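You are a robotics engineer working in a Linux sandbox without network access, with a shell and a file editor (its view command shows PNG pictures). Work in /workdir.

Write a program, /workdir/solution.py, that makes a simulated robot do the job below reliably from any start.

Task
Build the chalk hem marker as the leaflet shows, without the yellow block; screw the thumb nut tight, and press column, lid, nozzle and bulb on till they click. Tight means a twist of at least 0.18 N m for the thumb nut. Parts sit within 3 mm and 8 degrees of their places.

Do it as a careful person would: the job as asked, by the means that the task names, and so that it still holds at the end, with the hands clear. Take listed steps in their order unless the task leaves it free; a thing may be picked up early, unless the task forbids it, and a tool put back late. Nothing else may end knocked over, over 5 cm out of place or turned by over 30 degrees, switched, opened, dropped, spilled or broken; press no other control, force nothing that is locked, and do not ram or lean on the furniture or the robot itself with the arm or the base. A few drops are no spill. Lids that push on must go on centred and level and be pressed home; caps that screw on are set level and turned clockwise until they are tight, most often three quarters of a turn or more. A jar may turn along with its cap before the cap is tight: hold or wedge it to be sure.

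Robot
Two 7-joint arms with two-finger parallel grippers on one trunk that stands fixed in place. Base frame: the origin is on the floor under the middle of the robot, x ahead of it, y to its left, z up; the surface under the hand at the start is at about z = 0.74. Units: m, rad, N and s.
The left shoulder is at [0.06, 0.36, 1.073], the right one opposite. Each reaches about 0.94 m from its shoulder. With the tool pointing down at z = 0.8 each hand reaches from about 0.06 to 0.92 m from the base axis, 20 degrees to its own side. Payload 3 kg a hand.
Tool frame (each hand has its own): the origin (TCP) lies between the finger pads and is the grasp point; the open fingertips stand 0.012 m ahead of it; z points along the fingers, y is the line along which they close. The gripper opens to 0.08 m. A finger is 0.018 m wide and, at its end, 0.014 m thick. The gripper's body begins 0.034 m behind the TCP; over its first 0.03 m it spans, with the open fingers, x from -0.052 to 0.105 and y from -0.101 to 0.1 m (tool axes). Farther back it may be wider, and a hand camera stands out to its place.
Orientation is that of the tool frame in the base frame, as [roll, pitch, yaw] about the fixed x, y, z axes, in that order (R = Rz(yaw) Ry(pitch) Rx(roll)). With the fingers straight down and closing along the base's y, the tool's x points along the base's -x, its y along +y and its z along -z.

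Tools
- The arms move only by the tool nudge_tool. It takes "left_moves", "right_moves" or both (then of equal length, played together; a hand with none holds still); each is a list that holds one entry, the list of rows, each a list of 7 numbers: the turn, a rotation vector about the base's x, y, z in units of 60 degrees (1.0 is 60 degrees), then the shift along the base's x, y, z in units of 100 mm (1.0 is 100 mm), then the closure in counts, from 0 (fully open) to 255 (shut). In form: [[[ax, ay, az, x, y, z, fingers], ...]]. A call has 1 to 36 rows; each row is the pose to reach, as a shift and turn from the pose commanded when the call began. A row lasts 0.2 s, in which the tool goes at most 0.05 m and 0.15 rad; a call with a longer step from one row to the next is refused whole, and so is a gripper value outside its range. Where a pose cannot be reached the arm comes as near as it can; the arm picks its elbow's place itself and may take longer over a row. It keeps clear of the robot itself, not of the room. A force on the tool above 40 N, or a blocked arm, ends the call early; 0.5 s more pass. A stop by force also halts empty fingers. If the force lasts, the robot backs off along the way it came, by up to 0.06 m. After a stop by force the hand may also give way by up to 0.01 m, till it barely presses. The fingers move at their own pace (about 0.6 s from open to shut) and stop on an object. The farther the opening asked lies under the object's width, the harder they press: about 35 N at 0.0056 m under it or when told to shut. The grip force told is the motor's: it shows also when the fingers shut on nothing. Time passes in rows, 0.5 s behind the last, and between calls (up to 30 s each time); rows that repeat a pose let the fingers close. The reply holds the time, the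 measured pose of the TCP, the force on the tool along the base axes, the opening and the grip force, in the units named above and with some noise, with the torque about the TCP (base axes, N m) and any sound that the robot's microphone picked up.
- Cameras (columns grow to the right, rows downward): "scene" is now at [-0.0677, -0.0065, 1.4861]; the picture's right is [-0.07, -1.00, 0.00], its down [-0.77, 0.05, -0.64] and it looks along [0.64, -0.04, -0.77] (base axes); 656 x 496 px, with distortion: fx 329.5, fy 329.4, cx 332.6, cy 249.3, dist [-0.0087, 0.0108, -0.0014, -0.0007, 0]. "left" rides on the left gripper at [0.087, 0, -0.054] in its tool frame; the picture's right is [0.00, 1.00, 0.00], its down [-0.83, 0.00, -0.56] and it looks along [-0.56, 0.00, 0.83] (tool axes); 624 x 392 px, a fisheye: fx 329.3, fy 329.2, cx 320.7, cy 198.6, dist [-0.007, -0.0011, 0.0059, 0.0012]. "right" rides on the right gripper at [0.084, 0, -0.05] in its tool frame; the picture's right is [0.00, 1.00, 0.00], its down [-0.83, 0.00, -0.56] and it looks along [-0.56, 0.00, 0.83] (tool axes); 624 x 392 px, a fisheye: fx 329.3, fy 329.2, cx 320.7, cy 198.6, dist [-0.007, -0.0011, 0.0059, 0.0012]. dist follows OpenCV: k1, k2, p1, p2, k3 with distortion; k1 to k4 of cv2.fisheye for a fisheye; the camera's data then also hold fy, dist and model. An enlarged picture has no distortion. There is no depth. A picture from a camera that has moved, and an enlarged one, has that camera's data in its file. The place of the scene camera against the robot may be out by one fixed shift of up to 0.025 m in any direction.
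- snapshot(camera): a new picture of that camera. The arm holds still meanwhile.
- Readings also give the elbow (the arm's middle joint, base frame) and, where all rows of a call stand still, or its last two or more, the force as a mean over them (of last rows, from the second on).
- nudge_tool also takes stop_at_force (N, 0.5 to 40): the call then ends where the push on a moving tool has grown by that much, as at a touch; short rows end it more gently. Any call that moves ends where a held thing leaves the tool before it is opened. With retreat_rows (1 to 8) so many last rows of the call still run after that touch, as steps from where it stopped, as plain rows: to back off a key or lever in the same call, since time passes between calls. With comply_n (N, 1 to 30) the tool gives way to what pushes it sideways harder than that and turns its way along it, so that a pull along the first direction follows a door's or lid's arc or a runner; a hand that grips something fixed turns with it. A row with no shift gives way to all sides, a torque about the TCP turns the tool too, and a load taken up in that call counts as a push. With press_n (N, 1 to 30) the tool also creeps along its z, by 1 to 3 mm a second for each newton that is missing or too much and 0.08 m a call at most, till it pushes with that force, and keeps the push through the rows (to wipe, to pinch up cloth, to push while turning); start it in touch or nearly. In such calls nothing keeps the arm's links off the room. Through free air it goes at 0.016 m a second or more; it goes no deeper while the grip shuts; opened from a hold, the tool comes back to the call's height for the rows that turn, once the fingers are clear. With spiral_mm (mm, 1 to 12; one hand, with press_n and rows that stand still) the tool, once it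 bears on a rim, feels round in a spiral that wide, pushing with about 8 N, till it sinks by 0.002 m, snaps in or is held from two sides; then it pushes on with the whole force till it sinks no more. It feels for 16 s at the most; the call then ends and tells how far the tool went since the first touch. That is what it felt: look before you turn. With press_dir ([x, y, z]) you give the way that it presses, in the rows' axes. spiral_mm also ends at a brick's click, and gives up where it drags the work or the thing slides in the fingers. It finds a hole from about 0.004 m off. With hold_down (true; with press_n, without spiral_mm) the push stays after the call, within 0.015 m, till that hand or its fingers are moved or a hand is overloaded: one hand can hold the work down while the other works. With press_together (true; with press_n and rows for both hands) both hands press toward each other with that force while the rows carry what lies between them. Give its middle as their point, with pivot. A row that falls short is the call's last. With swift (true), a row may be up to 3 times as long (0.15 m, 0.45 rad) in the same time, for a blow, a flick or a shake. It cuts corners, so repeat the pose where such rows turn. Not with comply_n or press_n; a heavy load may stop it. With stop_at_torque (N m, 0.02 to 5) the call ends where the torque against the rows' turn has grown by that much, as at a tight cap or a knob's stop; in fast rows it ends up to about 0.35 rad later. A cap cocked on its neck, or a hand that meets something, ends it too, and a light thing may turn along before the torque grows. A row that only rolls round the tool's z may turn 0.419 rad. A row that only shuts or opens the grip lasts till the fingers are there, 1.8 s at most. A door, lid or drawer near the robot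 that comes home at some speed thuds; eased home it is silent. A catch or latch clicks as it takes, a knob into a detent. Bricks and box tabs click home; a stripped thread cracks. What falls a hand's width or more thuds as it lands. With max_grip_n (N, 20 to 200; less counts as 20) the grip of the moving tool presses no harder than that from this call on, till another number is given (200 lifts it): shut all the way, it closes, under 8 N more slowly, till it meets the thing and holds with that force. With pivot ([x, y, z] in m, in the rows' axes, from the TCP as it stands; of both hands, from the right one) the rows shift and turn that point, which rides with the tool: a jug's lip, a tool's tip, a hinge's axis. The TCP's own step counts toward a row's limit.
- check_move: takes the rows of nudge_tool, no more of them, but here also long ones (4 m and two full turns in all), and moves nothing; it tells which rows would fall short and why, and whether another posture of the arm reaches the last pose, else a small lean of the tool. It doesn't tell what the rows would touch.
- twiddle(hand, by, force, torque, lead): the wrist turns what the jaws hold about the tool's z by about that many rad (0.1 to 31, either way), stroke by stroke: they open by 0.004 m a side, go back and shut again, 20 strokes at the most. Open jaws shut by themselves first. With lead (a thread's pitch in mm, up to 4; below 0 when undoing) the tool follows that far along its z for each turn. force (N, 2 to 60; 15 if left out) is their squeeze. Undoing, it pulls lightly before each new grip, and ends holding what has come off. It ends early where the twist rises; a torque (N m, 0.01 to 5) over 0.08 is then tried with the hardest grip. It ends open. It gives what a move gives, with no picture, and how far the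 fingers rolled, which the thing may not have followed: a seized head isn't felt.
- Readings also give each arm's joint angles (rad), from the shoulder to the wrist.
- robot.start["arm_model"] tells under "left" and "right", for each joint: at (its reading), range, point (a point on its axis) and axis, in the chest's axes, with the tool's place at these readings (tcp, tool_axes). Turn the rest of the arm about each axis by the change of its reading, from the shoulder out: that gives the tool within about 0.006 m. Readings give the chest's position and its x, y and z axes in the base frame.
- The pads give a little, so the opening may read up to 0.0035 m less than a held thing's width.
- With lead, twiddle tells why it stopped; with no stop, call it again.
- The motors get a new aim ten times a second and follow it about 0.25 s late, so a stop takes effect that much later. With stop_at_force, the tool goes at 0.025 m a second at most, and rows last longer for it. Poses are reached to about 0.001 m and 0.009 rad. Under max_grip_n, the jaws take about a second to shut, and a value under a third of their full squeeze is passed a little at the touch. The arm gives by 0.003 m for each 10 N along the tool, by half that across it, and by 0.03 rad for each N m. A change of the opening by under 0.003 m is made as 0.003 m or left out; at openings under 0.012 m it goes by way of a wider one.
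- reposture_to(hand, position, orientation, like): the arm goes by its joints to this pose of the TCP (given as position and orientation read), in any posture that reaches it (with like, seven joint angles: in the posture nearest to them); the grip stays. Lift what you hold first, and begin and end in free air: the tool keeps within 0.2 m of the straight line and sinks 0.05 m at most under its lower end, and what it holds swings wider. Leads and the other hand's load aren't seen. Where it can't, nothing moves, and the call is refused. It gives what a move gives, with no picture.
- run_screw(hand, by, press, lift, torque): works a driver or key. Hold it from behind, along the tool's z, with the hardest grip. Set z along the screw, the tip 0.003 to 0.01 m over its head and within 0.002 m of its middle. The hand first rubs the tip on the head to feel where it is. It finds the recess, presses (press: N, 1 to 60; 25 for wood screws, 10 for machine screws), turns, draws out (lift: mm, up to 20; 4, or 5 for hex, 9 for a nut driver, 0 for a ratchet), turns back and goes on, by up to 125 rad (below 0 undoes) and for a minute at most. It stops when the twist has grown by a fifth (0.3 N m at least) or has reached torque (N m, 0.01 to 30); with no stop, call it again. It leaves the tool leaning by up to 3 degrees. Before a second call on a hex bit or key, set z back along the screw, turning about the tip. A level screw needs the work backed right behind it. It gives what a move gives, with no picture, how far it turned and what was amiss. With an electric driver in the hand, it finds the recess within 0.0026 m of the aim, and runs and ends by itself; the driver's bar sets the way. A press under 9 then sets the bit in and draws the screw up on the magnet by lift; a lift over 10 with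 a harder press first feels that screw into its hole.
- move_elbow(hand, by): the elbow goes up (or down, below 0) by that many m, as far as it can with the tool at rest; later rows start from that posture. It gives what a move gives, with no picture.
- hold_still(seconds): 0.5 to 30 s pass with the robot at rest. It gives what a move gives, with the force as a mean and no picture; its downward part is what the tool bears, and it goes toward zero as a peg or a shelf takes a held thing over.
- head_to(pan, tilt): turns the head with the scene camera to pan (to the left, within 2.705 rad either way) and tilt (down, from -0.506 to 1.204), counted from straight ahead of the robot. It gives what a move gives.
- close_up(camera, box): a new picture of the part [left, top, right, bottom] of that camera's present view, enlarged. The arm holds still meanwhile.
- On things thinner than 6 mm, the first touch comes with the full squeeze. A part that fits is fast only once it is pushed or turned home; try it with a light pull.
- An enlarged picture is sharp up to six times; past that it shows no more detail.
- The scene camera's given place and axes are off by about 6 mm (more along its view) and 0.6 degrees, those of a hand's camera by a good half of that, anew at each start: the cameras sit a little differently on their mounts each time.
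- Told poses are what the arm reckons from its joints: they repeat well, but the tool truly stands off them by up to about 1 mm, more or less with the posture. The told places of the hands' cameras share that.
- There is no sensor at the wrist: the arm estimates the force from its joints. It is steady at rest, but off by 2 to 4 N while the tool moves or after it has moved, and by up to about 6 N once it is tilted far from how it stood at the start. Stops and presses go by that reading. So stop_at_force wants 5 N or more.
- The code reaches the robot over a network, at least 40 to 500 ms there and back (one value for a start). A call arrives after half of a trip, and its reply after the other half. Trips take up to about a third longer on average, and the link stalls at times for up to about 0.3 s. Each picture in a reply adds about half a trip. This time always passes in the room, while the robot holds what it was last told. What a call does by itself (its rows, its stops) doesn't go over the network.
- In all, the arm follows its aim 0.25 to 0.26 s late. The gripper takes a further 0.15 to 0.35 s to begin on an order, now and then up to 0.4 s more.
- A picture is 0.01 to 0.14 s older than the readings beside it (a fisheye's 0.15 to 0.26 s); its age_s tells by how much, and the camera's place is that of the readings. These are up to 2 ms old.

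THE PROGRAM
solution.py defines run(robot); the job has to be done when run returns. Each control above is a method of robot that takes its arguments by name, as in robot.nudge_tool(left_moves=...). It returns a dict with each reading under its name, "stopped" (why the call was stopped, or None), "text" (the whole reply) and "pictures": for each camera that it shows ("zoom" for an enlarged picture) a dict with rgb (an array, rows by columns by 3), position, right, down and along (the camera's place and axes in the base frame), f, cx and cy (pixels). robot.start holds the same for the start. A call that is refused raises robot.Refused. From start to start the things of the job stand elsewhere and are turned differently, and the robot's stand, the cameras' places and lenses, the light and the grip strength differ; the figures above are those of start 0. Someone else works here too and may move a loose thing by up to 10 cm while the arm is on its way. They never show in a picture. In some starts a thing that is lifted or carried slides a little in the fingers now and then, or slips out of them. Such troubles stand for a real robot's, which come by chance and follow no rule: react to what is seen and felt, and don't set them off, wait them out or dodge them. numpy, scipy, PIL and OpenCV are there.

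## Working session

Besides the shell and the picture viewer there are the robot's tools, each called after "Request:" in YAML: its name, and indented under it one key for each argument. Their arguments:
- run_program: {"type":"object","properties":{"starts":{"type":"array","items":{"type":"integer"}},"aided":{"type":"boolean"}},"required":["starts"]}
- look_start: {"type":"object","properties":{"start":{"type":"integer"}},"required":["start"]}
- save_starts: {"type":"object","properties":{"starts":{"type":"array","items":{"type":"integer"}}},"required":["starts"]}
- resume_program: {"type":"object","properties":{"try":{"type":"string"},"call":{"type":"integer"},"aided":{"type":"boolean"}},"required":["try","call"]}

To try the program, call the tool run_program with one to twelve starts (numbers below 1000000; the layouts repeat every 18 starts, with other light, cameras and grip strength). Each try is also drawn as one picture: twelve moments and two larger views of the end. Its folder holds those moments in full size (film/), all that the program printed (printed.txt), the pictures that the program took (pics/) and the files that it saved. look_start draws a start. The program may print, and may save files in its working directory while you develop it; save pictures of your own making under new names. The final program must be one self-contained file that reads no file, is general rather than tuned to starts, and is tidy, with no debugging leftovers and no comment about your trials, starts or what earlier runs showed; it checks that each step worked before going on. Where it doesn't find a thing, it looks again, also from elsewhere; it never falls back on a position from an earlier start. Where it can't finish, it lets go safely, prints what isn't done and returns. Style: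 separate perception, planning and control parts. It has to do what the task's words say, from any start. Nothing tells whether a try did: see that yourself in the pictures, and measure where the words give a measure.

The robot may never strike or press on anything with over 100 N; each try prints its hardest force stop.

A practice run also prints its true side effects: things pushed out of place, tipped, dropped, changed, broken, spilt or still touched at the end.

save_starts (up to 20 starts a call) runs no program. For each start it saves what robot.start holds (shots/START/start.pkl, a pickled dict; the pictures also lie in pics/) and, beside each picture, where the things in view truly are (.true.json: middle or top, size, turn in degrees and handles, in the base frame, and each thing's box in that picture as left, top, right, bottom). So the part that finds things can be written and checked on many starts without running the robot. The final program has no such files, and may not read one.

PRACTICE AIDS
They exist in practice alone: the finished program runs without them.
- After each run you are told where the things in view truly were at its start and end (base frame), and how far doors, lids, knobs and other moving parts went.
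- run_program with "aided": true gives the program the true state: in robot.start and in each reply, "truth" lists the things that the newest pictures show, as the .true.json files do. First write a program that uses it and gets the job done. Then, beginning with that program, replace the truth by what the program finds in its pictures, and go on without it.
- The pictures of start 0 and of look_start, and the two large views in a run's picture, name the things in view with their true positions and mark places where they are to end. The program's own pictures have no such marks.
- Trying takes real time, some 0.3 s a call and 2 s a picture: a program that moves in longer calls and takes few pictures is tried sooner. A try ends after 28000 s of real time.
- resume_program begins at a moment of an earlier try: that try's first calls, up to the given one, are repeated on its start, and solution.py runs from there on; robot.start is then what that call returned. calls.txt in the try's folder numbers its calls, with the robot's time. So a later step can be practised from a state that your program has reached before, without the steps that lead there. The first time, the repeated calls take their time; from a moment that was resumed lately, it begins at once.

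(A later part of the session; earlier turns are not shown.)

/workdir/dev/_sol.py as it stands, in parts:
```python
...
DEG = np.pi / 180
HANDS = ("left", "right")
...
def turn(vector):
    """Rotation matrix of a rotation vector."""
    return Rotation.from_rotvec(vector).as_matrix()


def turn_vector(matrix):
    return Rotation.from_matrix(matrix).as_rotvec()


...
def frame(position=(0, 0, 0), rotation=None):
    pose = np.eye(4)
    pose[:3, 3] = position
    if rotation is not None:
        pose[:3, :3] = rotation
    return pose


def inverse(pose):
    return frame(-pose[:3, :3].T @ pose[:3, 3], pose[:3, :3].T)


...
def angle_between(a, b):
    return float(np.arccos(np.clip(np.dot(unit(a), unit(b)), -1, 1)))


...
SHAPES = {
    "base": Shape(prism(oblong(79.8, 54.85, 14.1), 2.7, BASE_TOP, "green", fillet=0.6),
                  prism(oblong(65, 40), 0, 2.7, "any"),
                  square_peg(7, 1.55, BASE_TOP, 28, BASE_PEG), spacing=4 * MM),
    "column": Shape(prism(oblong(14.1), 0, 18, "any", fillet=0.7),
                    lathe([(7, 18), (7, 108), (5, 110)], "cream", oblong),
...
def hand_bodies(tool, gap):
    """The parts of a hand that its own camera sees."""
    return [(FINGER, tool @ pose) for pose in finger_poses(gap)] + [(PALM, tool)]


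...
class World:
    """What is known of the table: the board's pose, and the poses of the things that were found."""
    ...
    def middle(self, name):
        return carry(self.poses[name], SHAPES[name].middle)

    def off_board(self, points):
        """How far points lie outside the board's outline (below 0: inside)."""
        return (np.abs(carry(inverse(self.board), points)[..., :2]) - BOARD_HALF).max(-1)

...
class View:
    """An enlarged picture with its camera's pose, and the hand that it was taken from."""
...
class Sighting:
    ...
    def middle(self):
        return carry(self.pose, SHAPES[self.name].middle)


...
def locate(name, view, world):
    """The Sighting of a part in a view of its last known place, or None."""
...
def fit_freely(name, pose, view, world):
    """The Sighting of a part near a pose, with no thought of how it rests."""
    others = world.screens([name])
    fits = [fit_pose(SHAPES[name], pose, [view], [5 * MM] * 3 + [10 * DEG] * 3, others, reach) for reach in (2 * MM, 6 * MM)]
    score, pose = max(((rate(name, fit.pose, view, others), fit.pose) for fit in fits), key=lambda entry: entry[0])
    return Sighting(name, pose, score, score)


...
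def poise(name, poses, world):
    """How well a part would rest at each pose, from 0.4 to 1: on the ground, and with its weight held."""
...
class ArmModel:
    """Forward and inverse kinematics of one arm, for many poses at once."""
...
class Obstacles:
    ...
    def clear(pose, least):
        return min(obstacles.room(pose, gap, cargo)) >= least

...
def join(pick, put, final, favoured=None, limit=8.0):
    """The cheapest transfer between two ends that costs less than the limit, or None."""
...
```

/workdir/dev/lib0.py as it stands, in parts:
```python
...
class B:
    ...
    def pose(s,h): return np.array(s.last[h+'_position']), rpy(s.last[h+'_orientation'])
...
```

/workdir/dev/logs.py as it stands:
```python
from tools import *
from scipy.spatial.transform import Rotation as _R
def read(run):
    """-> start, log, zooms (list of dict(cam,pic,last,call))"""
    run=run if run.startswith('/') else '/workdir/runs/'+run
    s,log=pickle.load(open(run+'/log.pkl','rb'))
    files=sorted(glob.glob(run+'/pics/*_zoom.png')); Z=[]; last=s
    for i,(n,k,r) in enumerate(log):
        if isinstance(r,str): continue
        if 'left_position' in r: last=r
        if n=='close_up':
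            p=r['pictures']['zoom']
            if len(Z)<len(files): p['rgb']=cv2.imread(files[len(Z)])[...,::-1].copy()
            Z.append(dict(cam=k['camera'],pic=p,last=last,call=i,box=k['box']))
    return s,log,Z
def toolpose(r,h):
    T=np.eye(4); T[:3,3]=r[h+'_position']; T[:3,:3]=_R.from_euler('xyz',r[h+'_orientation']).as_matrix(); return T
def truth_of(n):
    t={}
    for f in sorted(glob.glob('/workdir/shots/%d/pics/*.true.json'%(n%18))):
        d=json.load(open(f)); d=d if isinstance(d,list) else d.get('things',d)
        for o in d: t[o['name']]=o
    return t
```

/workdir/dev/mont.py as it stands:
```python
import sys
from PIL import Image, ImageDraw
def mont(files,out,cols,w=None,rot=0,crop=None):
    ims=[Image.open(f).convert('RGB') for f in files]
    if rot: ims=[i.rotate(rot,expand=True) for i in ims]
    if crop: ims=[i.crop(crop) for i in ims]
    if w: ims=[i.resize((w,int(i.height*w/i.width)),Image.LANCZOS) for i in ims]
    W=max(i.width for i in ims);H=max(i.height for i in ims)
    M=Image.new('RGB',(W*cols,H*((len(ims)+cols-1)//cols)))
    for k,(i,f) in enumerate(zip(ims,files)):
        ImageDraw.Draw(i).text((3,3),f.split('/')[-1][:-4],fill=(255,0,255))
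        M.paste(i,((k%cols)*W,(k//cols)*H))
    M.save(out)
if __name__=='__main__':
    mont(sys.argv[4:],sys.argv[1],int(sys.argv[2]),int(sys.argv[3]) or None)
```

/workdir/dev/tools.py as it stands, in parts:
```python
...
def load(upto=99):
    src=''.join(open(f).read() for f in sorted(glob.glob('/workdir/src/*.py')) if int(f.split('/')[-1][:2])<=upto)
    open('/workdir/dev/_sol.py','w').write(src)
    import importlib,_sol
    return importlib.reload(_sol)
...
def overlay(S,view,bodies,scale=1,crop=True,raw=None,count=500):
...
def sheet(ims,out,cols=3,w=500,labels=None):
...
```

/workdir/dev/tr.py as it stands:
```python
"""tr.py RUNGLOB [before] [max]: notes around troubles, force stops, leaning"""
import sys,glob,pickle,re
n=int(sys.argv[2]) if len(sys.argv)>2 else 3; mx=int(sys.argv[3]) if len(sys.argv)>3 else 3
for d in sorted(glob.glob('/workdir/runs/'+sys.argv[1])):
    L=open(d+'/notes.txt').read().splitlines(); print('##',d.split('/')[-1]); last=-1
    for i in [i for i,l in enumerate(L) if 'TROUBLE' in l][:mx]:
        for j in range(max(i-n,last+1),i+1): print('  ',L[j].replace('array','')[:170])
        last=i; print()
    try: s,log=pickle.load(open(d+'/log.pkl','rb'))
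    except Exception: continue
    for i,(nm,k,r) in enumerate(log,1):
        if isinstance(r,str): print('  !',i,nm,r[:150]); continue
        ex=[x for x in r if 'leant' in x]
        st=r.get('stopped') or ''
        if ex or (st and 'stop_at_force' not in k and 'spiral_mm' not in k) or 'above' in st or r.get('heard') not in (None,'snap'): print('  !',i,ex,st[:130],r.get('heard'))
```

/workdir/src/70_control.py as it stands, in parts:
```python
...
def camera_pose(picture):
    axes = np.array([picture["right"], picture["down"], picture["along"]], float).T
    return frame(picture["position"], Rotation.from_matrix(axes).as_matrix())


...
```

View /tmp/m.png

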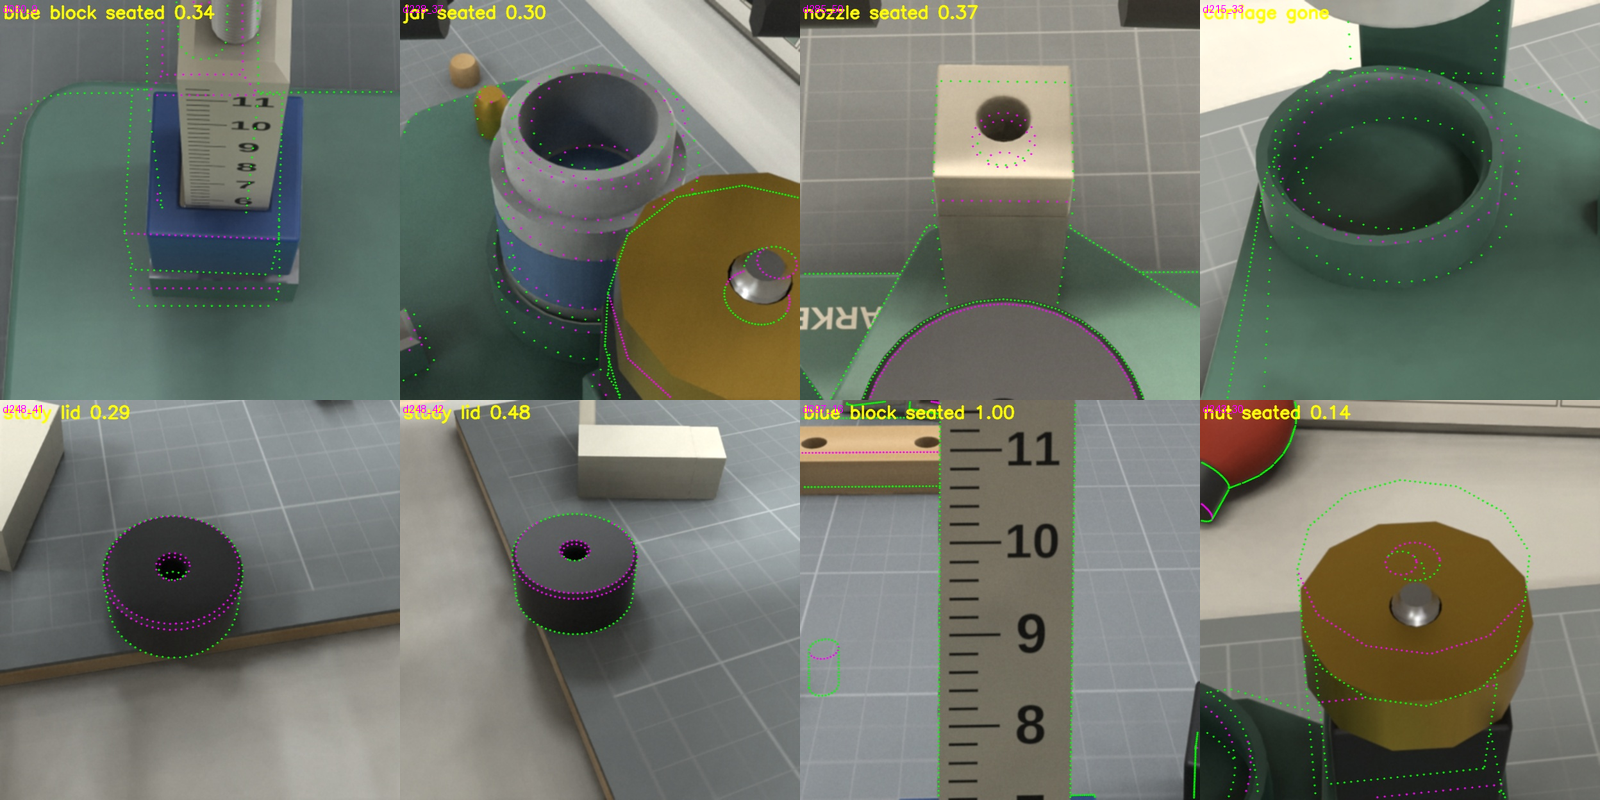

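```bash
cd /workdir && export OMP_NUM_THREADS=1; sed -n '/===== bulb/,$p' runs/019_start30/notes.txt | grep -v "study\|refresh\|on guide" | cut -c1-150 | head -24; echo; for s in 19 20 22 25 26 28 29 33; do sed -n '/===== bulb/,$p' runs/019_start$s/notes.txt | grep "grasp\|held\|guide \|down\|feel\|press" | cut -c1-90 | sed "s/^/$s /"; done
```

```text
[292] ===== bulb t=597
[296] plan bulb right True 1.6 slant 33 45 tcp [ 2.1  0.  45.1]
[298] inspect bulb (0.99, array([-0. , -0. , -0.2]), 77.5)
[301] grasp bulb False 0.0298 20.5 d-0.0 0.2 0.2 r-0.1 -0.1 -0.1
[303] TROUBLE the fingers did not close on the bulb
[318] plan bulb right True 1.6 slant 45 33 tcp [-1.6  0.  43.5]
[321] inspect bulb (0.96, array([-0.2,  0.1,  0.3]), 78.5)
[324] grasp bulb False 0.0348 5.0 d-0.1 0.2 0.3 r0.1 0.2 0.2
[325] TROUBLE the part slipped out of the right hand
[326] TROUBLE the right hand was stopped on its way
[342] plan bulb right True 1.3 slant 34 45 tcp [-2.1  0.  43.1]
[345] inspect bulb (0.85, array([-0. , -0. ,  0.2]), 78.7)
[348] grasp bulb False 0.03 21.6 d0.0 -0.2 0.2 r0.2 0.1 0.1
[350] TROUBLE the fingers did not close on the bulb
[366] plan bulb right True 1.3 slant 23 56 tcp [ 2.5  0.  40.7]
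[368] inspect bulb (0.99, array([ 0.9, -0.7, -1. ]), 72.2)
[371] grasp bulb False 0.03 21.5 d-0.0 -0.2 0.1 r-0.1 -0.0 -0.0
[373] TROUBLE the fingers did not close on the bulb
[389] plan bulb right True 1.6 slant 35 45 tcp [ 6.4  0.  39.4]
[392] inspect bulb (0.99, array([ 1.1,  0.6, -1.2]), 72.4)
[392] plan bulb right True 1.6 slant 30 45 tcp [ 6.4  0.  39.4]
[394] inspect bulb (0.99, array([-0.6, -1.8,  0.4]), 71.6)
[397] grasp bulb False 0.03 20.6 d0.4 -0.5 0.3 r0.2 0.1 -0.1
[399] TROUBLE the fingers did not close on the bulb

19 [332] grasp bulb False 0.0362 3.5 d0.4 -0.3 -0.7 r-0.2 0.2 -0.0
19 [335] held bulb 0.57 d3.4 0.3 -3.6 r-6.6 -0.1 -3.5
19 [336] guide carriage 0.55 392 d-0.9 -0.4 0.0 r0.0 0.0 -0.4
19 [340] down True d-3.1 -2.8 8.2 r0.3 -0.2 -0.1 [1.8, 1.6, 1.5] None
19 [341] feel d-3.1 -3.1 6.5 r0.4 -0.0 1.8 {'right hand out of reach, approached as far as th
19 [342] down True d-2.7 -3.1 5.4 r0.4 0.0 0.9 [-0.4, 4.2, 0.9] None
19 [343] feel d-2.8 -2.7 0.3 r0.2 -0.3 0.7 {'right hand out of reach, approached as far as th
19 [345] press 22 d0.0 1.3 -8.1 r0.4 -0.4 0.5 [5.5, 7.5, 6.6] None
19 [346] press 32 d-1.4 0.5 -2.0 r0.1 -1.1 0.1 [7.2, 10.9, 29.6] snap
19 [360] on guide 0.96 d-0.4 -0.5 0.9 r-0.1 0.2 0.0
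19 [363] guide carriage 0.81 190 d0.2 -0.7 0.0 r-0.0 -0.0 0.3
20 [319] grasp bulb False 0.0332 9.7 d-0.4 -0.3 -0.3 r-0.2 0.1 0.1
20 [322] held bulb 0.68 d-1.1 0.3 -1.9 r-1.1 -2.8 0.0
20 [323] guide carriage 0.69 217 d-0.9 -0.5 0.0 r-0.0 -0.0 -0.2
20 [326] down True d0.2 0.3 2.4 r-0.2 0.2 -0.0 [-0.2, 1.1, 0.3] None
20 [328] press 22 d-0.1 -0.4 -1.1 r-0.3 0.1 -0.0 [1.1, 0.9, 0.3] snap
20 [333] guide carriage 0.72 200 d0.2 0.8 0.0 r0.0 -0.0 0.1
22 [326] grasp bulb False 0.0351 4.5 d-0.1 0.3 -0.2 r0.1 -0.1 -0.1
22 [331] held bulb 0.57 d1.0 0.1 0.7 r3.1 0.1 0.3
22 [332] guide carriage 0.62 263 d-2.3 -0.3 0.0 r-0.0 0.0 -0.1
22 [336] down True d0.7 -0.1 9.5 r0.0 -0.1 -0.3 [0.1, -1.0, -1.7] None
22 [337] feel d0.0 4.8 1.0 r-0.2 -0.3 -2.0 {'the left tool went since the first touch': [-0.0
22 [339] press 22 d0.6 -0.4 0.4 r-0.2 0.1 -0.2 [1.4, -2.6, 2.3] None
22 [340] press 32 d0.0 0.3 -0.3 r0.1 -0.3 -0.2 [0.6, -2.4, 2.6] None
22 [346] press 22 d0.5 -0.2 -1.0 r0.1 -0.3 -0.1 [1.3, 0.3, 1.5] snap
22 [351] guide carriage 0.66 138 d1.1 -0.1 0.0 r0.0 -0.0 0.8
25 [395] grasp bulb False 0.0345 4.7 d-0.3 -0.2 -0.1 r0.0 -0.3 0.2
25 [399] held bulb 0.74 d-1.2 1.4 -2.5 r-1.0 -3.3 -2.0
25 [400] guide carriage 0.71 140 d1.4 1.3 0.0 r0.0 -0.0 1.1
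25 [403] down True d-0.2 0.7 8.9 r0.0 -0.0 -0.1 [-0.9, 0.0, -1.1] None
25 [404] feel d-3.4 -2.3 -0.3 r-0.8 -0.2 -0.4 {'stopped': 'stopped in row 3 (left hand): it s
25 [406] press 22 d0.4 -0.3 -0.3 r0.0 -0.2 0.2 [-2.7, 1.7, 2.1] None
25 [407] press 32 d0.8 0.8 -1.6 r-0.2 -0.7 0.3 [-5.1, 3.4, -0.9] snap
25 [412] guide carriage 0.71 149 d1.5 -1.7 0.0 r-0.0 0.0 -1.0
26 [347] grasp bulb False 0.0344 5.3 d0.3 -0.5 -0.7 r-0.0 -0.0 -0.1
26 [351] held bulb 0.97 d0.6 -0.1 1.3 r1.7 3.7 0.1
26 [352] guide carriage 0.72 55 d-0.4 0.9 0.0 r0.0 -0.0 0.0
26 [355] down True d-0.0 0.7 2.8 r-0.1 0.2 0.1 [-0.4, -1.9, 1.7] None
26 [357] press 22 d-0.1 -0.2 -1.5 r0.6 0.0 0.1 [-0.9, -4.1, 1.8] snap
26 [362] guide carriage 0.84 218 d-0.8 -1.0 0.0 r0.0 -0.0 0.2
26 [370] guide carriage 0.72 170 d0.8 -0.0 0.0 r0.0 -0.0 -0.1
28 [451] grasp bulb False 0.0348 5.4 d-0.4 -0.3 -1.0 r-0.0 0.1 0.3
28 [462] on guide 0.01 d-0.6 -0.1 7.9 r-0.0 0.3 -0.0
28 [482] grasp bulb False 0.0354 4.2 d-0.7 -0.0 -0.6 r-0.2 0.3 0.2
28 [486] held bulb 0.6 d-3.1 0.5 0.7 r-2.3 -11.9 -2.9
28 [487] guide carriage 0.79 354 d0.9 3.0 0.0 r0.0 -0.0 -0.2
28 [491] down True d0.0 -0.3 10.4 r-0.3 0.1 0.3 [-1.5, 1.1, 3.1] None
28 [492] feel d0.6 -4.0 0.5 r0.0 -0.5 -0.1 {'stopped': 'stopped in row 3 (left hand): it sank
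28 [494] press 22 d0.2 0.5 -0.7 r-0.0 0.1 0.0 [-2.9, 1.1, 5.7] None
28 [495] press 32 d0.4 0.0 -1.8 r-0.1 -0.4 0.1 [-11.7, 3.0, 34.8] None
28 [500] press 22 d1.1 -0.4 -0.8 r-0.2 -0.4 -0.1 [-1.1, 0.0, 3.9] snap
28 [504] guide carriage 0.75 130 d0.3 0.1 0.0 r-0.0 0.0 0.2
29 [378] grasp bulb False 0.0365 3.4 d-0.2 -0.0 0.2 r0.1 0.1 -0.1
29 [381] held bulb 0.52 d2.5 0.8 -3.3 r-0.3 4.5 0.9
29 [382] guide carriage 0.61 300 d1.2 0.2 0.0 r-0.0 -0.0 0.5
29 [385] down True d0.1 0.7 0.1 r-0.1 0.0 0.2 [-0.1, -3.4, 2.6] None
29 [387] press 22 d-0.2 -0.1 -1.1 r-0.4 -0.3 -0.1 [0.3, -3.5, 3.3] snap
29 [392] guide carriage 0.87 180 d-0.8 1.4 0.0 r0.0 0.0 1.7
33 [359] grasp bulb False 0.0352 5.4 d-0.1 0.1 -0.4 r-0.0 0.1 -0.1
33 [363] held bulb 0.6 d3.7 -0.6 -2.8 r3.4 4.7 -0.4
33 [364] guide carriage 0.74 303 d0.1 -0.8 0.0 r-0.0 -0.0 0.3
33 [367] down True d0.6 0.6 9.8 r0.2 0.1 -0.3 [-0.6, -0.2, 1.5] None
33 [368] feel d3.7 2.8 0.9 r0.2 -0.0 -0.5 {'stopped': 'stopped in row 3 (right hand): it sank
33 [370] press 22 d0.2 0.1 0.1 r-0.1 0.1 0.1 [-1.5, -2.0, 4.0] None
33 [371] press 32 d0.9 -0.1 -0.5 r0.1 0.4 -0.2 [-3.7, -0.4, 4.8] None
33 [378] press 22 d0.5 0.9 -1.0 r-0.1 0.1 -0.0 [-0.3, 1.3, 0.5] snap
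33 [382] guide carriage 0.73 218 d-0.9 0.4 0.0 r-0.0 0.0 -0.5
33 [390] guide carriage 0.76 168 d0.7 0.4 0.0 r-0.0 -0.0 0.2
```

```bash
cd /workdir && sed -n '/===== blue/,$p' runs/019_start32/notes.txt | cut -c1-150 | head -48; echo; sed -n '1,/===== red/p' runs/019_start33/notes.txt | cut -c1-150; python3 dev/tr.py '019_start3[03]' 0 0
```

```text
[39] ===== blue block t=82
[39] plan blue block left True 0.8 slant 0 0 tcp [ 0.  0. 29.]
[42] inspect blue block (0.97, array([ 0.5, -0.2, -0.2]), 0.4)
[46] grasp blue block False 0.0255 35.3 d0.1 0.4 0.1 r0.3 -0.1 0.0
[48] TROUBLE the part slipped out of the left hand
[56] refresh 0.88 {'carriage': (0.83, 0), 'bulb': (0.97, 0), 'nozzle': (0.96, 1), 'sleeve': (0.94, 0), 'yellow block': (0.93, 2), 'blue block': (0.92,
[58] on guide 0.0 d0.0 0.2 0.0 r-1.0 -0.0 -0.2
[63] study blue block [[(0.93, 1), (0.93, 1)], [(0.94, 1), (0.93, 1)]] d-1.0 0.2 0.7 r-1.1 0.4 -0.0
[63] plan blue block right True 0.8 slant 0 0 tcp [ 0.  0. 29.]
[65] inspect blue block (0.93, array([ 0.5, -0.1, -0.3]), 0.8)
[68] grasp blue block False 0.0251 34.8 d-0.3 0.0 0.2 r-0.0 0.3 0.2
[71] held blue block 0.88 d-0.2 -0.1 -0.2 r0.3 1.1 0.3
[72] guide column 0.5 360 d0.3 0.8 0.0 r-0.0 -0.0 0.2
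[75] down True d0.5 -0.3 91.1 r0.1 0.1 0.0 [-0.4, -2.1, -0.5] None
[76] feel d-1.9 -0.1 43.3 r0.8 -0.3 0.0 {'stopped': 'stopped in row 3 (right hand): it sank and bears again, or is held from two sides; the commanded 
[79] seated blue block 0.49 0.48 201 d-0.3 0.1 -1.2 r1.1 0.8 0.4
[79] ===== red block t=164
[79] plan red block left True 1.1 slant 1 0 tcp [ 0.  0. 17.]
[83] inspect red block (0.96, array([ 1.1, -2.1,  0.5]), 0.5)
[86] grasp red block False 0.0251 35.0 d-0.2 0.4 -0.5 r-0.0 0.2 -0.0
[89] held red block 0.87 d-0.1 0.1 -0.2 r0.1 0.7 0.2
[90] guide column 0.97 354 d-0.3 -0.9 0.0 r0.0 -0.0 -0.2
[93] down True d0.1 -0.1 63.7 r-0.0 0.0 0.1 [0.6, -1.7, 1.2] None
[94] feel d-1.7 0.9 29.0 r-0.8 -0.7 1.3 {'stopped': 'stopped in row 3 (left hand): it sank and bears again, or is held from two sides; the commanded p
[97] seated red block 0.99 0.94 223 d-0.1 -0.5 -0.0 r0.6 0.0 0.9
[97] ===== carriage t=206
[101] study carriage [[(0.62, 1), (0.73, 1)], [(0.63, 1), (0.73, 1)]] d-0.5 1.8 1.2 r1.1 0.9 0.1
[101] plan carriage left True 0.8 slant 0 0 tcp [ 0.  0. 31.]
[103] inspect carriage (0.77, array([-0.2, -0.7, -0. ]), 0.3)
[106] grasp carriage False 0.0275 35.1 d0.1 0.0 0.2 r-0.2 0.2 -0.1
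[107] TROUBLE the part slipped out of the left hand
[116] refresh 0.95 {'carriage': (0.83, False), 'bulb': (0.97, 0), 'nozzle': (0.95, 1), 'sleeve': (0.94, 0), 'yellow block': (0.93, 2), 'lid': (0.92, 0
[118] on guide 0.03 d0.5 0.3 7.9 r-0.2 -0.1 0.6
[123] study carriage [[(0.72, 0), (0.77, 0)], [(0.72, 0), (0.77, 0)]] d0.7 0.7 -0.6 r-0.2 -0.6 0.0
[123] plan carriage right True 0.9 slant 0 0 tcp [ 0.  0. 31.]
[125] inspect carriage (0.72, array([ 0.3,  0.4, -0.3]), 0.4)
[128] grasp carriage False 0.0277 34.6 d0.0 0.2 -0.4 r-0.0 0.2 -0.3
[132] held carriage 0.63 d0.0 0.1 0.0 r-0.0 0.0 -0.4
[133] guide column 0.5 381 d0.1 0.4 0.0 r0.0 0.0 0.7
[136] down True d0.2 -0.3 50.1 r-0.2 -0.2 -0.2 [0.5, -0.5, -0.6] None
[137] feel d-4.4 0.5 0.7 r-0.0 -1.2 0.3 {'stopped': 'stopped in row 3 (right hand): it sank and bears again, or is held from two sides; the commanded 
[140] seated carriage 0.29 0.28 342 d-0.0 -0.3 0.5 r-2.2 -0.8 0.4
[140] TROUBLE the carriage does not sit in its place
[148] refresh 0.84 {'bulb': (0.97, 0), 'nozzle': (0.96, 0), 'sleeve': (0.94, 0), 'yellow block': (0.93, 2), 'lid': (0.91, 0), 'nut': (0.89, 0), 'jar':
[150] on guide 0.36 d-0.3 -0.5 -0.5 r-1.2 -3.2 0.1
[152] search (0.39, array([0.537, 0.007, 0.77 ]))
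[156] study carriage [] []
[158] search (0.41, array([0.549, 0.126, 0.764]))

[14] left camera: support 0.68 [-4.6  0.2 -1.4]
[20] right camera: support 0.70 [ 1.4 -0.7  2.2]
[21] ===== column t=35
[21] plan column right True 0.3 slant 0 0 tcp [  0.   0. 105.]
[23] inspect column (0.93, array([ 0.6, -0.9,  0.2]), 0.2)
[26] grasp column False 0.0135 42.4 d0.2 -0.4 -0.1 r-0.1 0.2 -0.0
[29] held column 0.46 d-3.4 1.2 -2.0 r-0.7 0.5 0.0
[30] guide base 0.86 299 d0.2 -0.8 0.0 r-0.0 -0.0 0.4
[34] down True d4.0 2.3 28.7 r1.1 -0.9 -0.4 [0.0, 3.0, 1.2] None
[35] feel d3.1 1.0 29.2 r1.2 -0.9 -1.9 {'the right tool went since the first touch': [-0.0004, -0.0009, 0.0004], 'stops so far': '1, the hardest at 49
[36] down True d3.5 1.3 29.3 r1.2 -1.0 -0.9 [-1.3, 2.8, 1.1] None
[39] held column 0.45 d-2.8 -1.5 -1.7 r1.0 0.5 0.0
[40] guide base 0.86 304 d0.1 -0.1 0.0 r0.0 0.0 0.0
[44] down True d3.8 1.7 31.3 r0.9 -1.1 0.3 [-1.2, 2.6, 0.0] None
[45] feel d4.6 0.8 31.5 r1.1 -1.1 0.2 {'the right tool went since the first touch': [0.0006, -0.0011, 0.0001], 'stops so far': '2, the hardest at 49 N
[46] down True d4.4 1.6 31.4 r1.1 -1.2 0.3 [-0.5, 2.4, 0.9] None
[49] held column 0.25 d-17.2 -0.6 0.9 r0.0 -13.1 0.8
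[49] TROUBLE the column does not show between the fingers
[50] TROUBLE the part slipped out of the right hand
[58] refresh 0.96 {'column': (0.76, False), 'carriage': (0.85, 0), 'yellow block': (0.96, 0), 'bulb': (0.96, 1), 'blue block': (0.92, 0), 'nut': (0.91
[60] on guide 0.05 d0.5 -0.3 8.1 r-0.1 -0.1 -0.5
[65] study column [[(0.9, 94), (0.87, 95)], [(0.9, 94), (0.87, 95)]] d-0.4 0.6 1.5 r-0.4 -0.2 -0.3
[65] plan column right True 2.5 slant 27 68 tcp [ -8.3   0.  102.4]
[67] inspect column (0.57, array([-0. ,  0.9,  0. ]), 95.8)
[70] grasp column False 0.0133 42.6 d0.7 0.3 0.2 r0.3 0.3 -0.0
[74] held column 0.67 d-0.2 0.1 0.0 r0.2 0.3 0.2
[75] guide base 0.94 308 d0.0 0.3 0.0 r0.0 -0.0 -0.1
[78] down True d0.4 -0.1 6.2 r0.1 0.2 -0.0 [-5.1, -0.4, -0.5] None
[79] feel d1.4 0.2 5.2 r0.2 0.5 0.2 {'the right tool went since the first touch': [0.0008, 0.0002, -0.0009], 'stops so far': '2, the hardest at 49 N'}
[80] down True d0.8 0.2 4.2 r0.2 0.4 0.2 [-7.1, -0.1, -2.8] snap
[81] press 22 d-0.1 0.0 0.0 r-0.0 -0.4 0.2 [-8.5, -0.6, 0.1] None
[84] seated column 0.97 0.95 373 d0.5 -0.9 0.6 r-0.1 0.1 0.0
[84] ===== blue block t=201
[84] plan blue block left True 1.2 slant 1 0 tcp [ 0.  0. 29.]
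[87] inspect blue block (0.93, array([ 0.4, -1.6, -0.2]), 0.7)
[90] grasp blue block False 0.0255 43.2 d0.2 0.1 -0.0 r-0.1 -0.1 -0.1
[93] held blue block 0.9 d-0.3 0.1 -0.3 r-0.5 0.5 -0.4
[94] guide column 0.57 378 d-0.8 0.4 0.0 r0.0 -0.0 -0.0
[97] down False d0.4 -1.6 48.2 r0.1 0.1 0.2 [2.7, -2.8, -0.3] None
[100] seated blue block 0.47 0.46 235 d0.2 -0.5 -0.4 r-0.2 -1.2 -0.6
[100] ===== red block t=238
## 019_start30
  ! 301 [] stopped in row 2 (right hand): the held thing left the tool; the commanded pose is now the measured one None
  ! 324 [] stopped in row 2 (right hand): the held thing left the tool; the commanded pose is now the measured one None
  ! 325 [] stopped in row 1 (right hand): the held thing left the tool; the commanded pose is now the measured one None
  ! 326 [] stopped in row 5 (right hand): the held thing left the tool; the commanded pose is now the measured one None
  ! 348 [] stopped in row 2 (right hand): the held thing left the tool; the commanded pose is now the measured one None
  ! 371 [] stopped in row 2 (right hand): the held thing left the tool; the commanded pose is now the measured one None
  ! 397 [] stopped in row 2 (right hand): the held thing left the tool; the commanded pose is now the measured one None
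## 019_start33
  ! 33 [] stopped in row 2 (right hand): the force on the tool passed its limit at 49 N (the readings are from after the stop); the commande None
  ! 43 [] stopped in row 2 (right hand): the force on the tool passed its limit at 41 N (the readings are from after the stop); the commande None
  ! 50 [] stopped in row 12 (right hand): the held thing left the tool; the commanded pose is now the measured one None
```

```bash
cd /workdir && cat > dev/ins.py <<'EOF'
"""per run: insertion summary"""
import sys,glob,re
for d in sorted(glob.glob('/workdir/runs/'+sys.argv[1])):
    out=[];hand=''
    for l in open(d+'/notes.txt'):
        w=l.split()
        if len(w)<2: continue
        if w[1]=='=====': out.append('| '+w[2][:3])
        if w[1]=='plan': out.append(('L' if ' left ' in l else 'R')+('' if ' True ' in l else '*'))
        if w[1]=='feel': out.append('f(%s,%s,%s)'%(w[2][1:],w[3],w[4].split('.')[0]))
        if w[1]=='press': out.append('p'+w[2]+('!' if 'snap' in l else ''))
        if w[1]=='down' and 'snap' in l: out.append('!')
        if w[1]=='TROUBLE': out.append('T')
    print(d.split('start')[1],' '.join(out))
EOF
python3 dev/ins.py '019_*'; python3 dev/mont.py /tmp/m.png 4 400 runs/019_start33/d029_* runs/019_start33/d039_* runs/019_start33/d049_* runs/019_start33/d094_* runs/019_start32/d133_* runs/019_start32/d140_* runs/019_start32/d150_* runs/019_start30/d298_*
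```

```text
19 | col L p22! | blu L f(-4.5,-2.9,42) T | red L | car L | sle L f(0.1,-1.4,0) | nut L f(-2.2,-1.4,6) | jar R T | sie R | lid R p22! | noz R* R f(1.0,1.4,4) p22! | pip R | bul R f(-3.1,-3.1,6) f(-2.8,-2.7,0) p22 p32! T
20 | col R p22! | blu L f(-1.5,0.6,43) | red L | car R | sle R | nut L f(0.1,1.5,6) | jar R | sie R | lid R p22! | noz R* R* R f(-0.4,-1.1,4) p22! | pip R | bul R p22!
22 | col R p22! | blu L | red L f(1.1,1.2,28) | car R | sle R | nut L f(-0.2,0.9,6) | jar R | sie R | lid R p22! | noz R* R f(-4.2,0.1,-0) p22 T | pip R | bul L f(0.0,4.8,1) p22 p32 p22!
23 | col L p22! | blu L f(0.0,-1.8,43) | red L | car L f(0.3,-2.6,-0) | sle L L f(-1.5,-1.3,0) | nut L f(-1.2,-2.3,5) | jar L | sie R | lid R p22! | noz R* R p22! | pip T T T T T T
24 | col R p22! | blu L | red L f(-0.4,0.0,29) | car R | sle L f(-0.9,0.4,1) | nut L | jar R T R | sie R | lid R p22! | noz R* R p22! | pip R | bul T T T T T T
25 | col L p22! | blu L | red L | car R | sle L | nut L | jar R | sie R | lid R p22! | noz R* R f(-1.2,-1.4,5) f(-1.9,-2.7,4) p22! | pip T T T T T R | bul L f(-3.4,-2.3,-0) p22 p32!
26 | col L f(0.9,1.0,1) p22! | blu L f(-3.2,0.7,44) | red L f(-0.5,1.0,26) | car L f(-1.1,0.6,0) | sle L f(-1.3,1.2,0) | nut L f(-0.9,1.0,5) | jar L f(-2.9,-0.7,0) | sie R | lid T R p22! | noz R* R f(-0.7,-1.3,4) p22! | pip R | bul R p22!
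28 L* | col L p22! | blu L T L f(-0.3,-2.2,11) T | red L | car L | sle R f(-1.4,0.5,-1) | nut L f(-4.1,-4.7,5) | jar L | sie R T R | lid R p22! | noz R* L f(-1.2,-0.5,0) p22 | pip R | bul L T L f(0.6,-4.0,0) p22 p32 p22!
29 | col L p22! | blu L f(1.0,0.7,44) | red L | car L | sle R | nut L T | jar R | sie R | lid R p22! | noz R* R p22! | pip R | bul R p22!
30 | col L p22! | blu L | red L | car L | sle L | nut L | jar R | sie R | lid R p22! | noz R* R f(-0.6,1.6,3) p22! | pip R | bul R T R T T R T R T R R T
32 | col L f(-1.3,-1.8,1) p22! | blu L T R f(-1.9,-0.1,43) | red L f(-1.7,0.9,29) | car L T R f(-4.4,0.5,0) T T T T T
33 | col R f(3.1,1.0,29) f(4.6,0.8,31) T T R f(1.4,0.2,5) ! p22 | blu L | red L | car R | sle R f(0.0,-1.7,2) | nut L | jar L | sie R | lid R p22! | noz R* R p22! | pip R | bul R f(3.7,2.8,0) p22 p32 p22!
```

View /tmp/m.png

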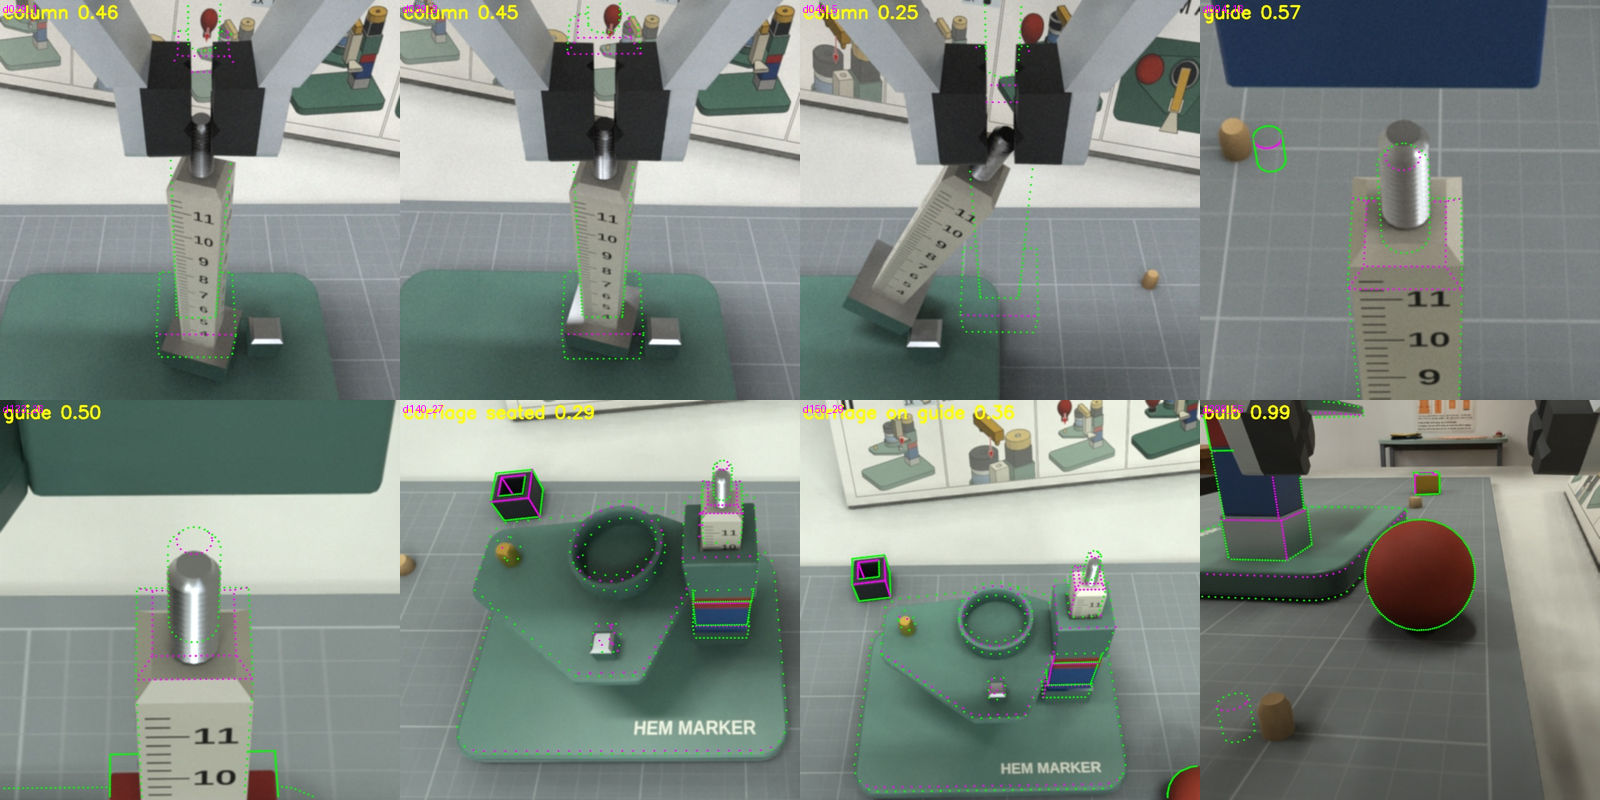

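```bash
cd /workdir/dev && cat > ctx.py <<'EOF'
"""Ctx(run, part): world/models at a checkpoint; .view(call) gives the View of that close_up call."""
from logs import *
import os
if not os.environ.get('NOLOAD'): S=load(79)
import _sol as S
from _sol import *
np.set_printoptions(linewidth=200,legacy='1.25',suppress=True)
def DELTA(a,b): return 'd%s r%s'%(' '.join('%.1f'%v for v in (b-a)[:3,3]*1e3),' '.join('%.1f'%v for v in turn_vector(b[:3,:3]@a[:3,:3].T)/DEG))
_logs={}
class Ctx:
    def __init__(s,run,part):
        s.dir='/workdir/runs/'+run; st=s.st=pickle.load(open(s.dir+'/cp_%s.pkl'%part.split()[0],'rb'))
        if run not in _logs: _logs.clear(); _logs[run]=pickle.load(open(s.dir+'/log.pkl','rb'))
        s.start,s.log=_logs[run]; s.files=sorted(glob.glob(s.dir+'/pics/*_zoom.png'))
        s.world=w=World(st['board']); w.poses=dict(st['poses']); w.built=list(st['built']); w.doubtful=set(st['doubtful'])
        s0=st['start']; s.models={h:ArmModel(s0['arm_model'][h],np.array(s0['chest position'])) for h in HANDS}
        s.told={h:inverse(toolpose(s0,h))@camera_pose(s0['pictures'][h]) for h in HANDS}; s.told['scene']=camera_pose(s0['pictures']['scene'])
        s.notes=open(s.dir+'/notes.txt').read().splitlines()
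    def last(s,call): return next(r for n,k,r in s.log[:call][::-1] if not isinstance(r,str) and 'left_position' in r)
    def view(s,call):
        n,k,r=s.log[call-1]; assert n=='close_up',n
        p=dict(r['pictures']['zoom']); p['rgb']=cv2.imread(s.files[sum(x[0]=='close_up' and not isinstance(x[2],str) for x in s.log[:call])-1])[...,::-1].copy()
        c=k['camera']; mount,grey=s.st['scene'] if c=='scene' else s.st['arms'][c][:2]
        v=View(p,camera_pose(p)@inverse(s.told[c]),mount,grey); v.hand=c
        if c!='scene': v.gap=s.last(call)[c+'_finger_gap']; v.hand_bodies=hand_bodies(v.tool,v.gap)
        return v
    def pics(s,a,b): return [i for i in range(a,b+1) if s.log[i-1][0]=='close_up']
def show(items,out='/tmp/m.png',cols=4,w=400):
    sheet([overlay(S,v,b,crop=False,count=200) for v,b,l in items],out,cols,w,[l for v,b,l in items])
EOF
cat > t19.py <<'EOF'
from ctx import *
c=Ctx('019_start25','pipe'); w=c.world; items=[]
print(w.middle('pipe'),w.poses['pipe'][:3,2], w.off_board(w.middle('pipe')))
for call in c.pics(280,284)+c.pics(295,299):
    v=c.view(call); t0=time.time(); s=locate('pipe',v,w)
    # truth-like guess
    best=None
    for yaw in (98,278):
      for tilt in (14,-14):
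        R=turn(yaw*DEG*Z)@turn(tilt*DEG*X); P=frame(np.array((0.462,-0.262,0.755))-R@SHAPES['pipe'].middle,R)
        f=fit_freely('pipe',P,v,w)
        if best is None or f.score>best.score: best=f
    print(call,'located',s and (round(s.score,2),round(angle_between(s.pose[:3,2],Z)/DEG)),'truth',round(best.score,2),round(angle_between(best.pose[:3,2],Z)/DEG),best.middle.round(3),'poise',poise('pipe',[best.pose],w).round(2),'%.1fs'%(time.time()-t0))
    items+=[(v,[(SHAPES['pipe'],s.pose)],'loc %d'%call),(v,[(SHAPES['pipe'],best.pose)],'truth')]
show(items)
EOF
export OMP_NUM_THREADS=1 OPENBLAS_NUM_THREADS=1; python3 t19.py; cd ..; grep -h "\] held" runs/019_*/notes.txt | grep -v bulb | awk '{n=($4=="block")?5:4; d=substr($(n+1),2); if (d*d+$(n+3)^2>4 || $(n+5)^2>9 || $n<0.55) print}' | cut -c1-80
```

```text
[ 0.46191175 -0.26319093  0.75977978] [ 0.1227885  -0.02728316 -0.99205777] -0.006682797459882178
282 located (0.54, 89) truth 0.9 23 [ 0.462 -0.265  0.753] poise [0.94] 0.6s
284 located (0.51, 170) truth 0.9 11 [ 0.463 -0.267  0.752] poise [0.64] 0.7s
297 located (0.61, 70) truth 0.93 23 [ 0.462 -0.265  0.754] poise [1.] 0.8s
299 located (0.57, 98) truth 0.89 23 [ 0.462 -0.264  0.753] poise [0.91] 0.7s
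[106] held carriage 0.56 d-4.0 -0.1 -0.3 r0.4 -2.5 0.4
[287] held nozzle 0.71 d-1.3 -0.8 -2.0 r0.1 -2.1 1.4
[85] held carriage 0.47 d-2.2 0.2 0.8 r-0.6 3.2 -0.1
[107] held sleeve 0.69 d-0.1 0.1 -0.2 r-0.1 -3.1 0.5
[308] held nozzle 0.75 d-3.3 0.5 0.5 r0.3 -0.3 -0.9
[74] held red block 0.68 d1.4 0.1 1.7 r-0.5 0.9 -0.6
[95] held carriage 0.51 d-0.1 -0.0 -0.1 r0.2 0.0 -0.4
[89] held blue block 0.82 d-2.4 -0.0 1.0 r0.1 -2.1 0.1
[136] held carriage 0.62 d-5.4 0.1 1.2 r-0.3 -6.0 -0.2
[152] held sleeve 0.89 d-1.3 0.0 5.8 r-0.0 0.5 0.1
[69] held red block 0.95 d-0.0 -0.0 4.4 r-0.1 -1.8 -0.1
[88] held carriage 0.5 d0.3 -0.0 0.3 r0.0 -1.5 0.1
[49] held blue block 0.8 d2.1 -0.1 -2.0 r-0.0 1.6 -0.1
[192] held jar 0.87 d1.4 0.1 -2.0 r-0.1 0.5 0.0
[248] held nozzle 0.8 d0.8 -0.4 -2.5 r1.1 0.3 -0.2
[29] held column 0.46 d-3.4 1.2 -2.0 r-0.7 0.5 0.0
[39] held column 0.45 d-2.8 -1.5 -1.7 r1.0 0.5 0.0
[49] held column 0.25 d-17.2 -0.6 0.9 r0.0 -13.1 0.8
[160] held sleeve 0.68 d0.7 0.0 0.7 r0.1 -5.1 -0.4
```

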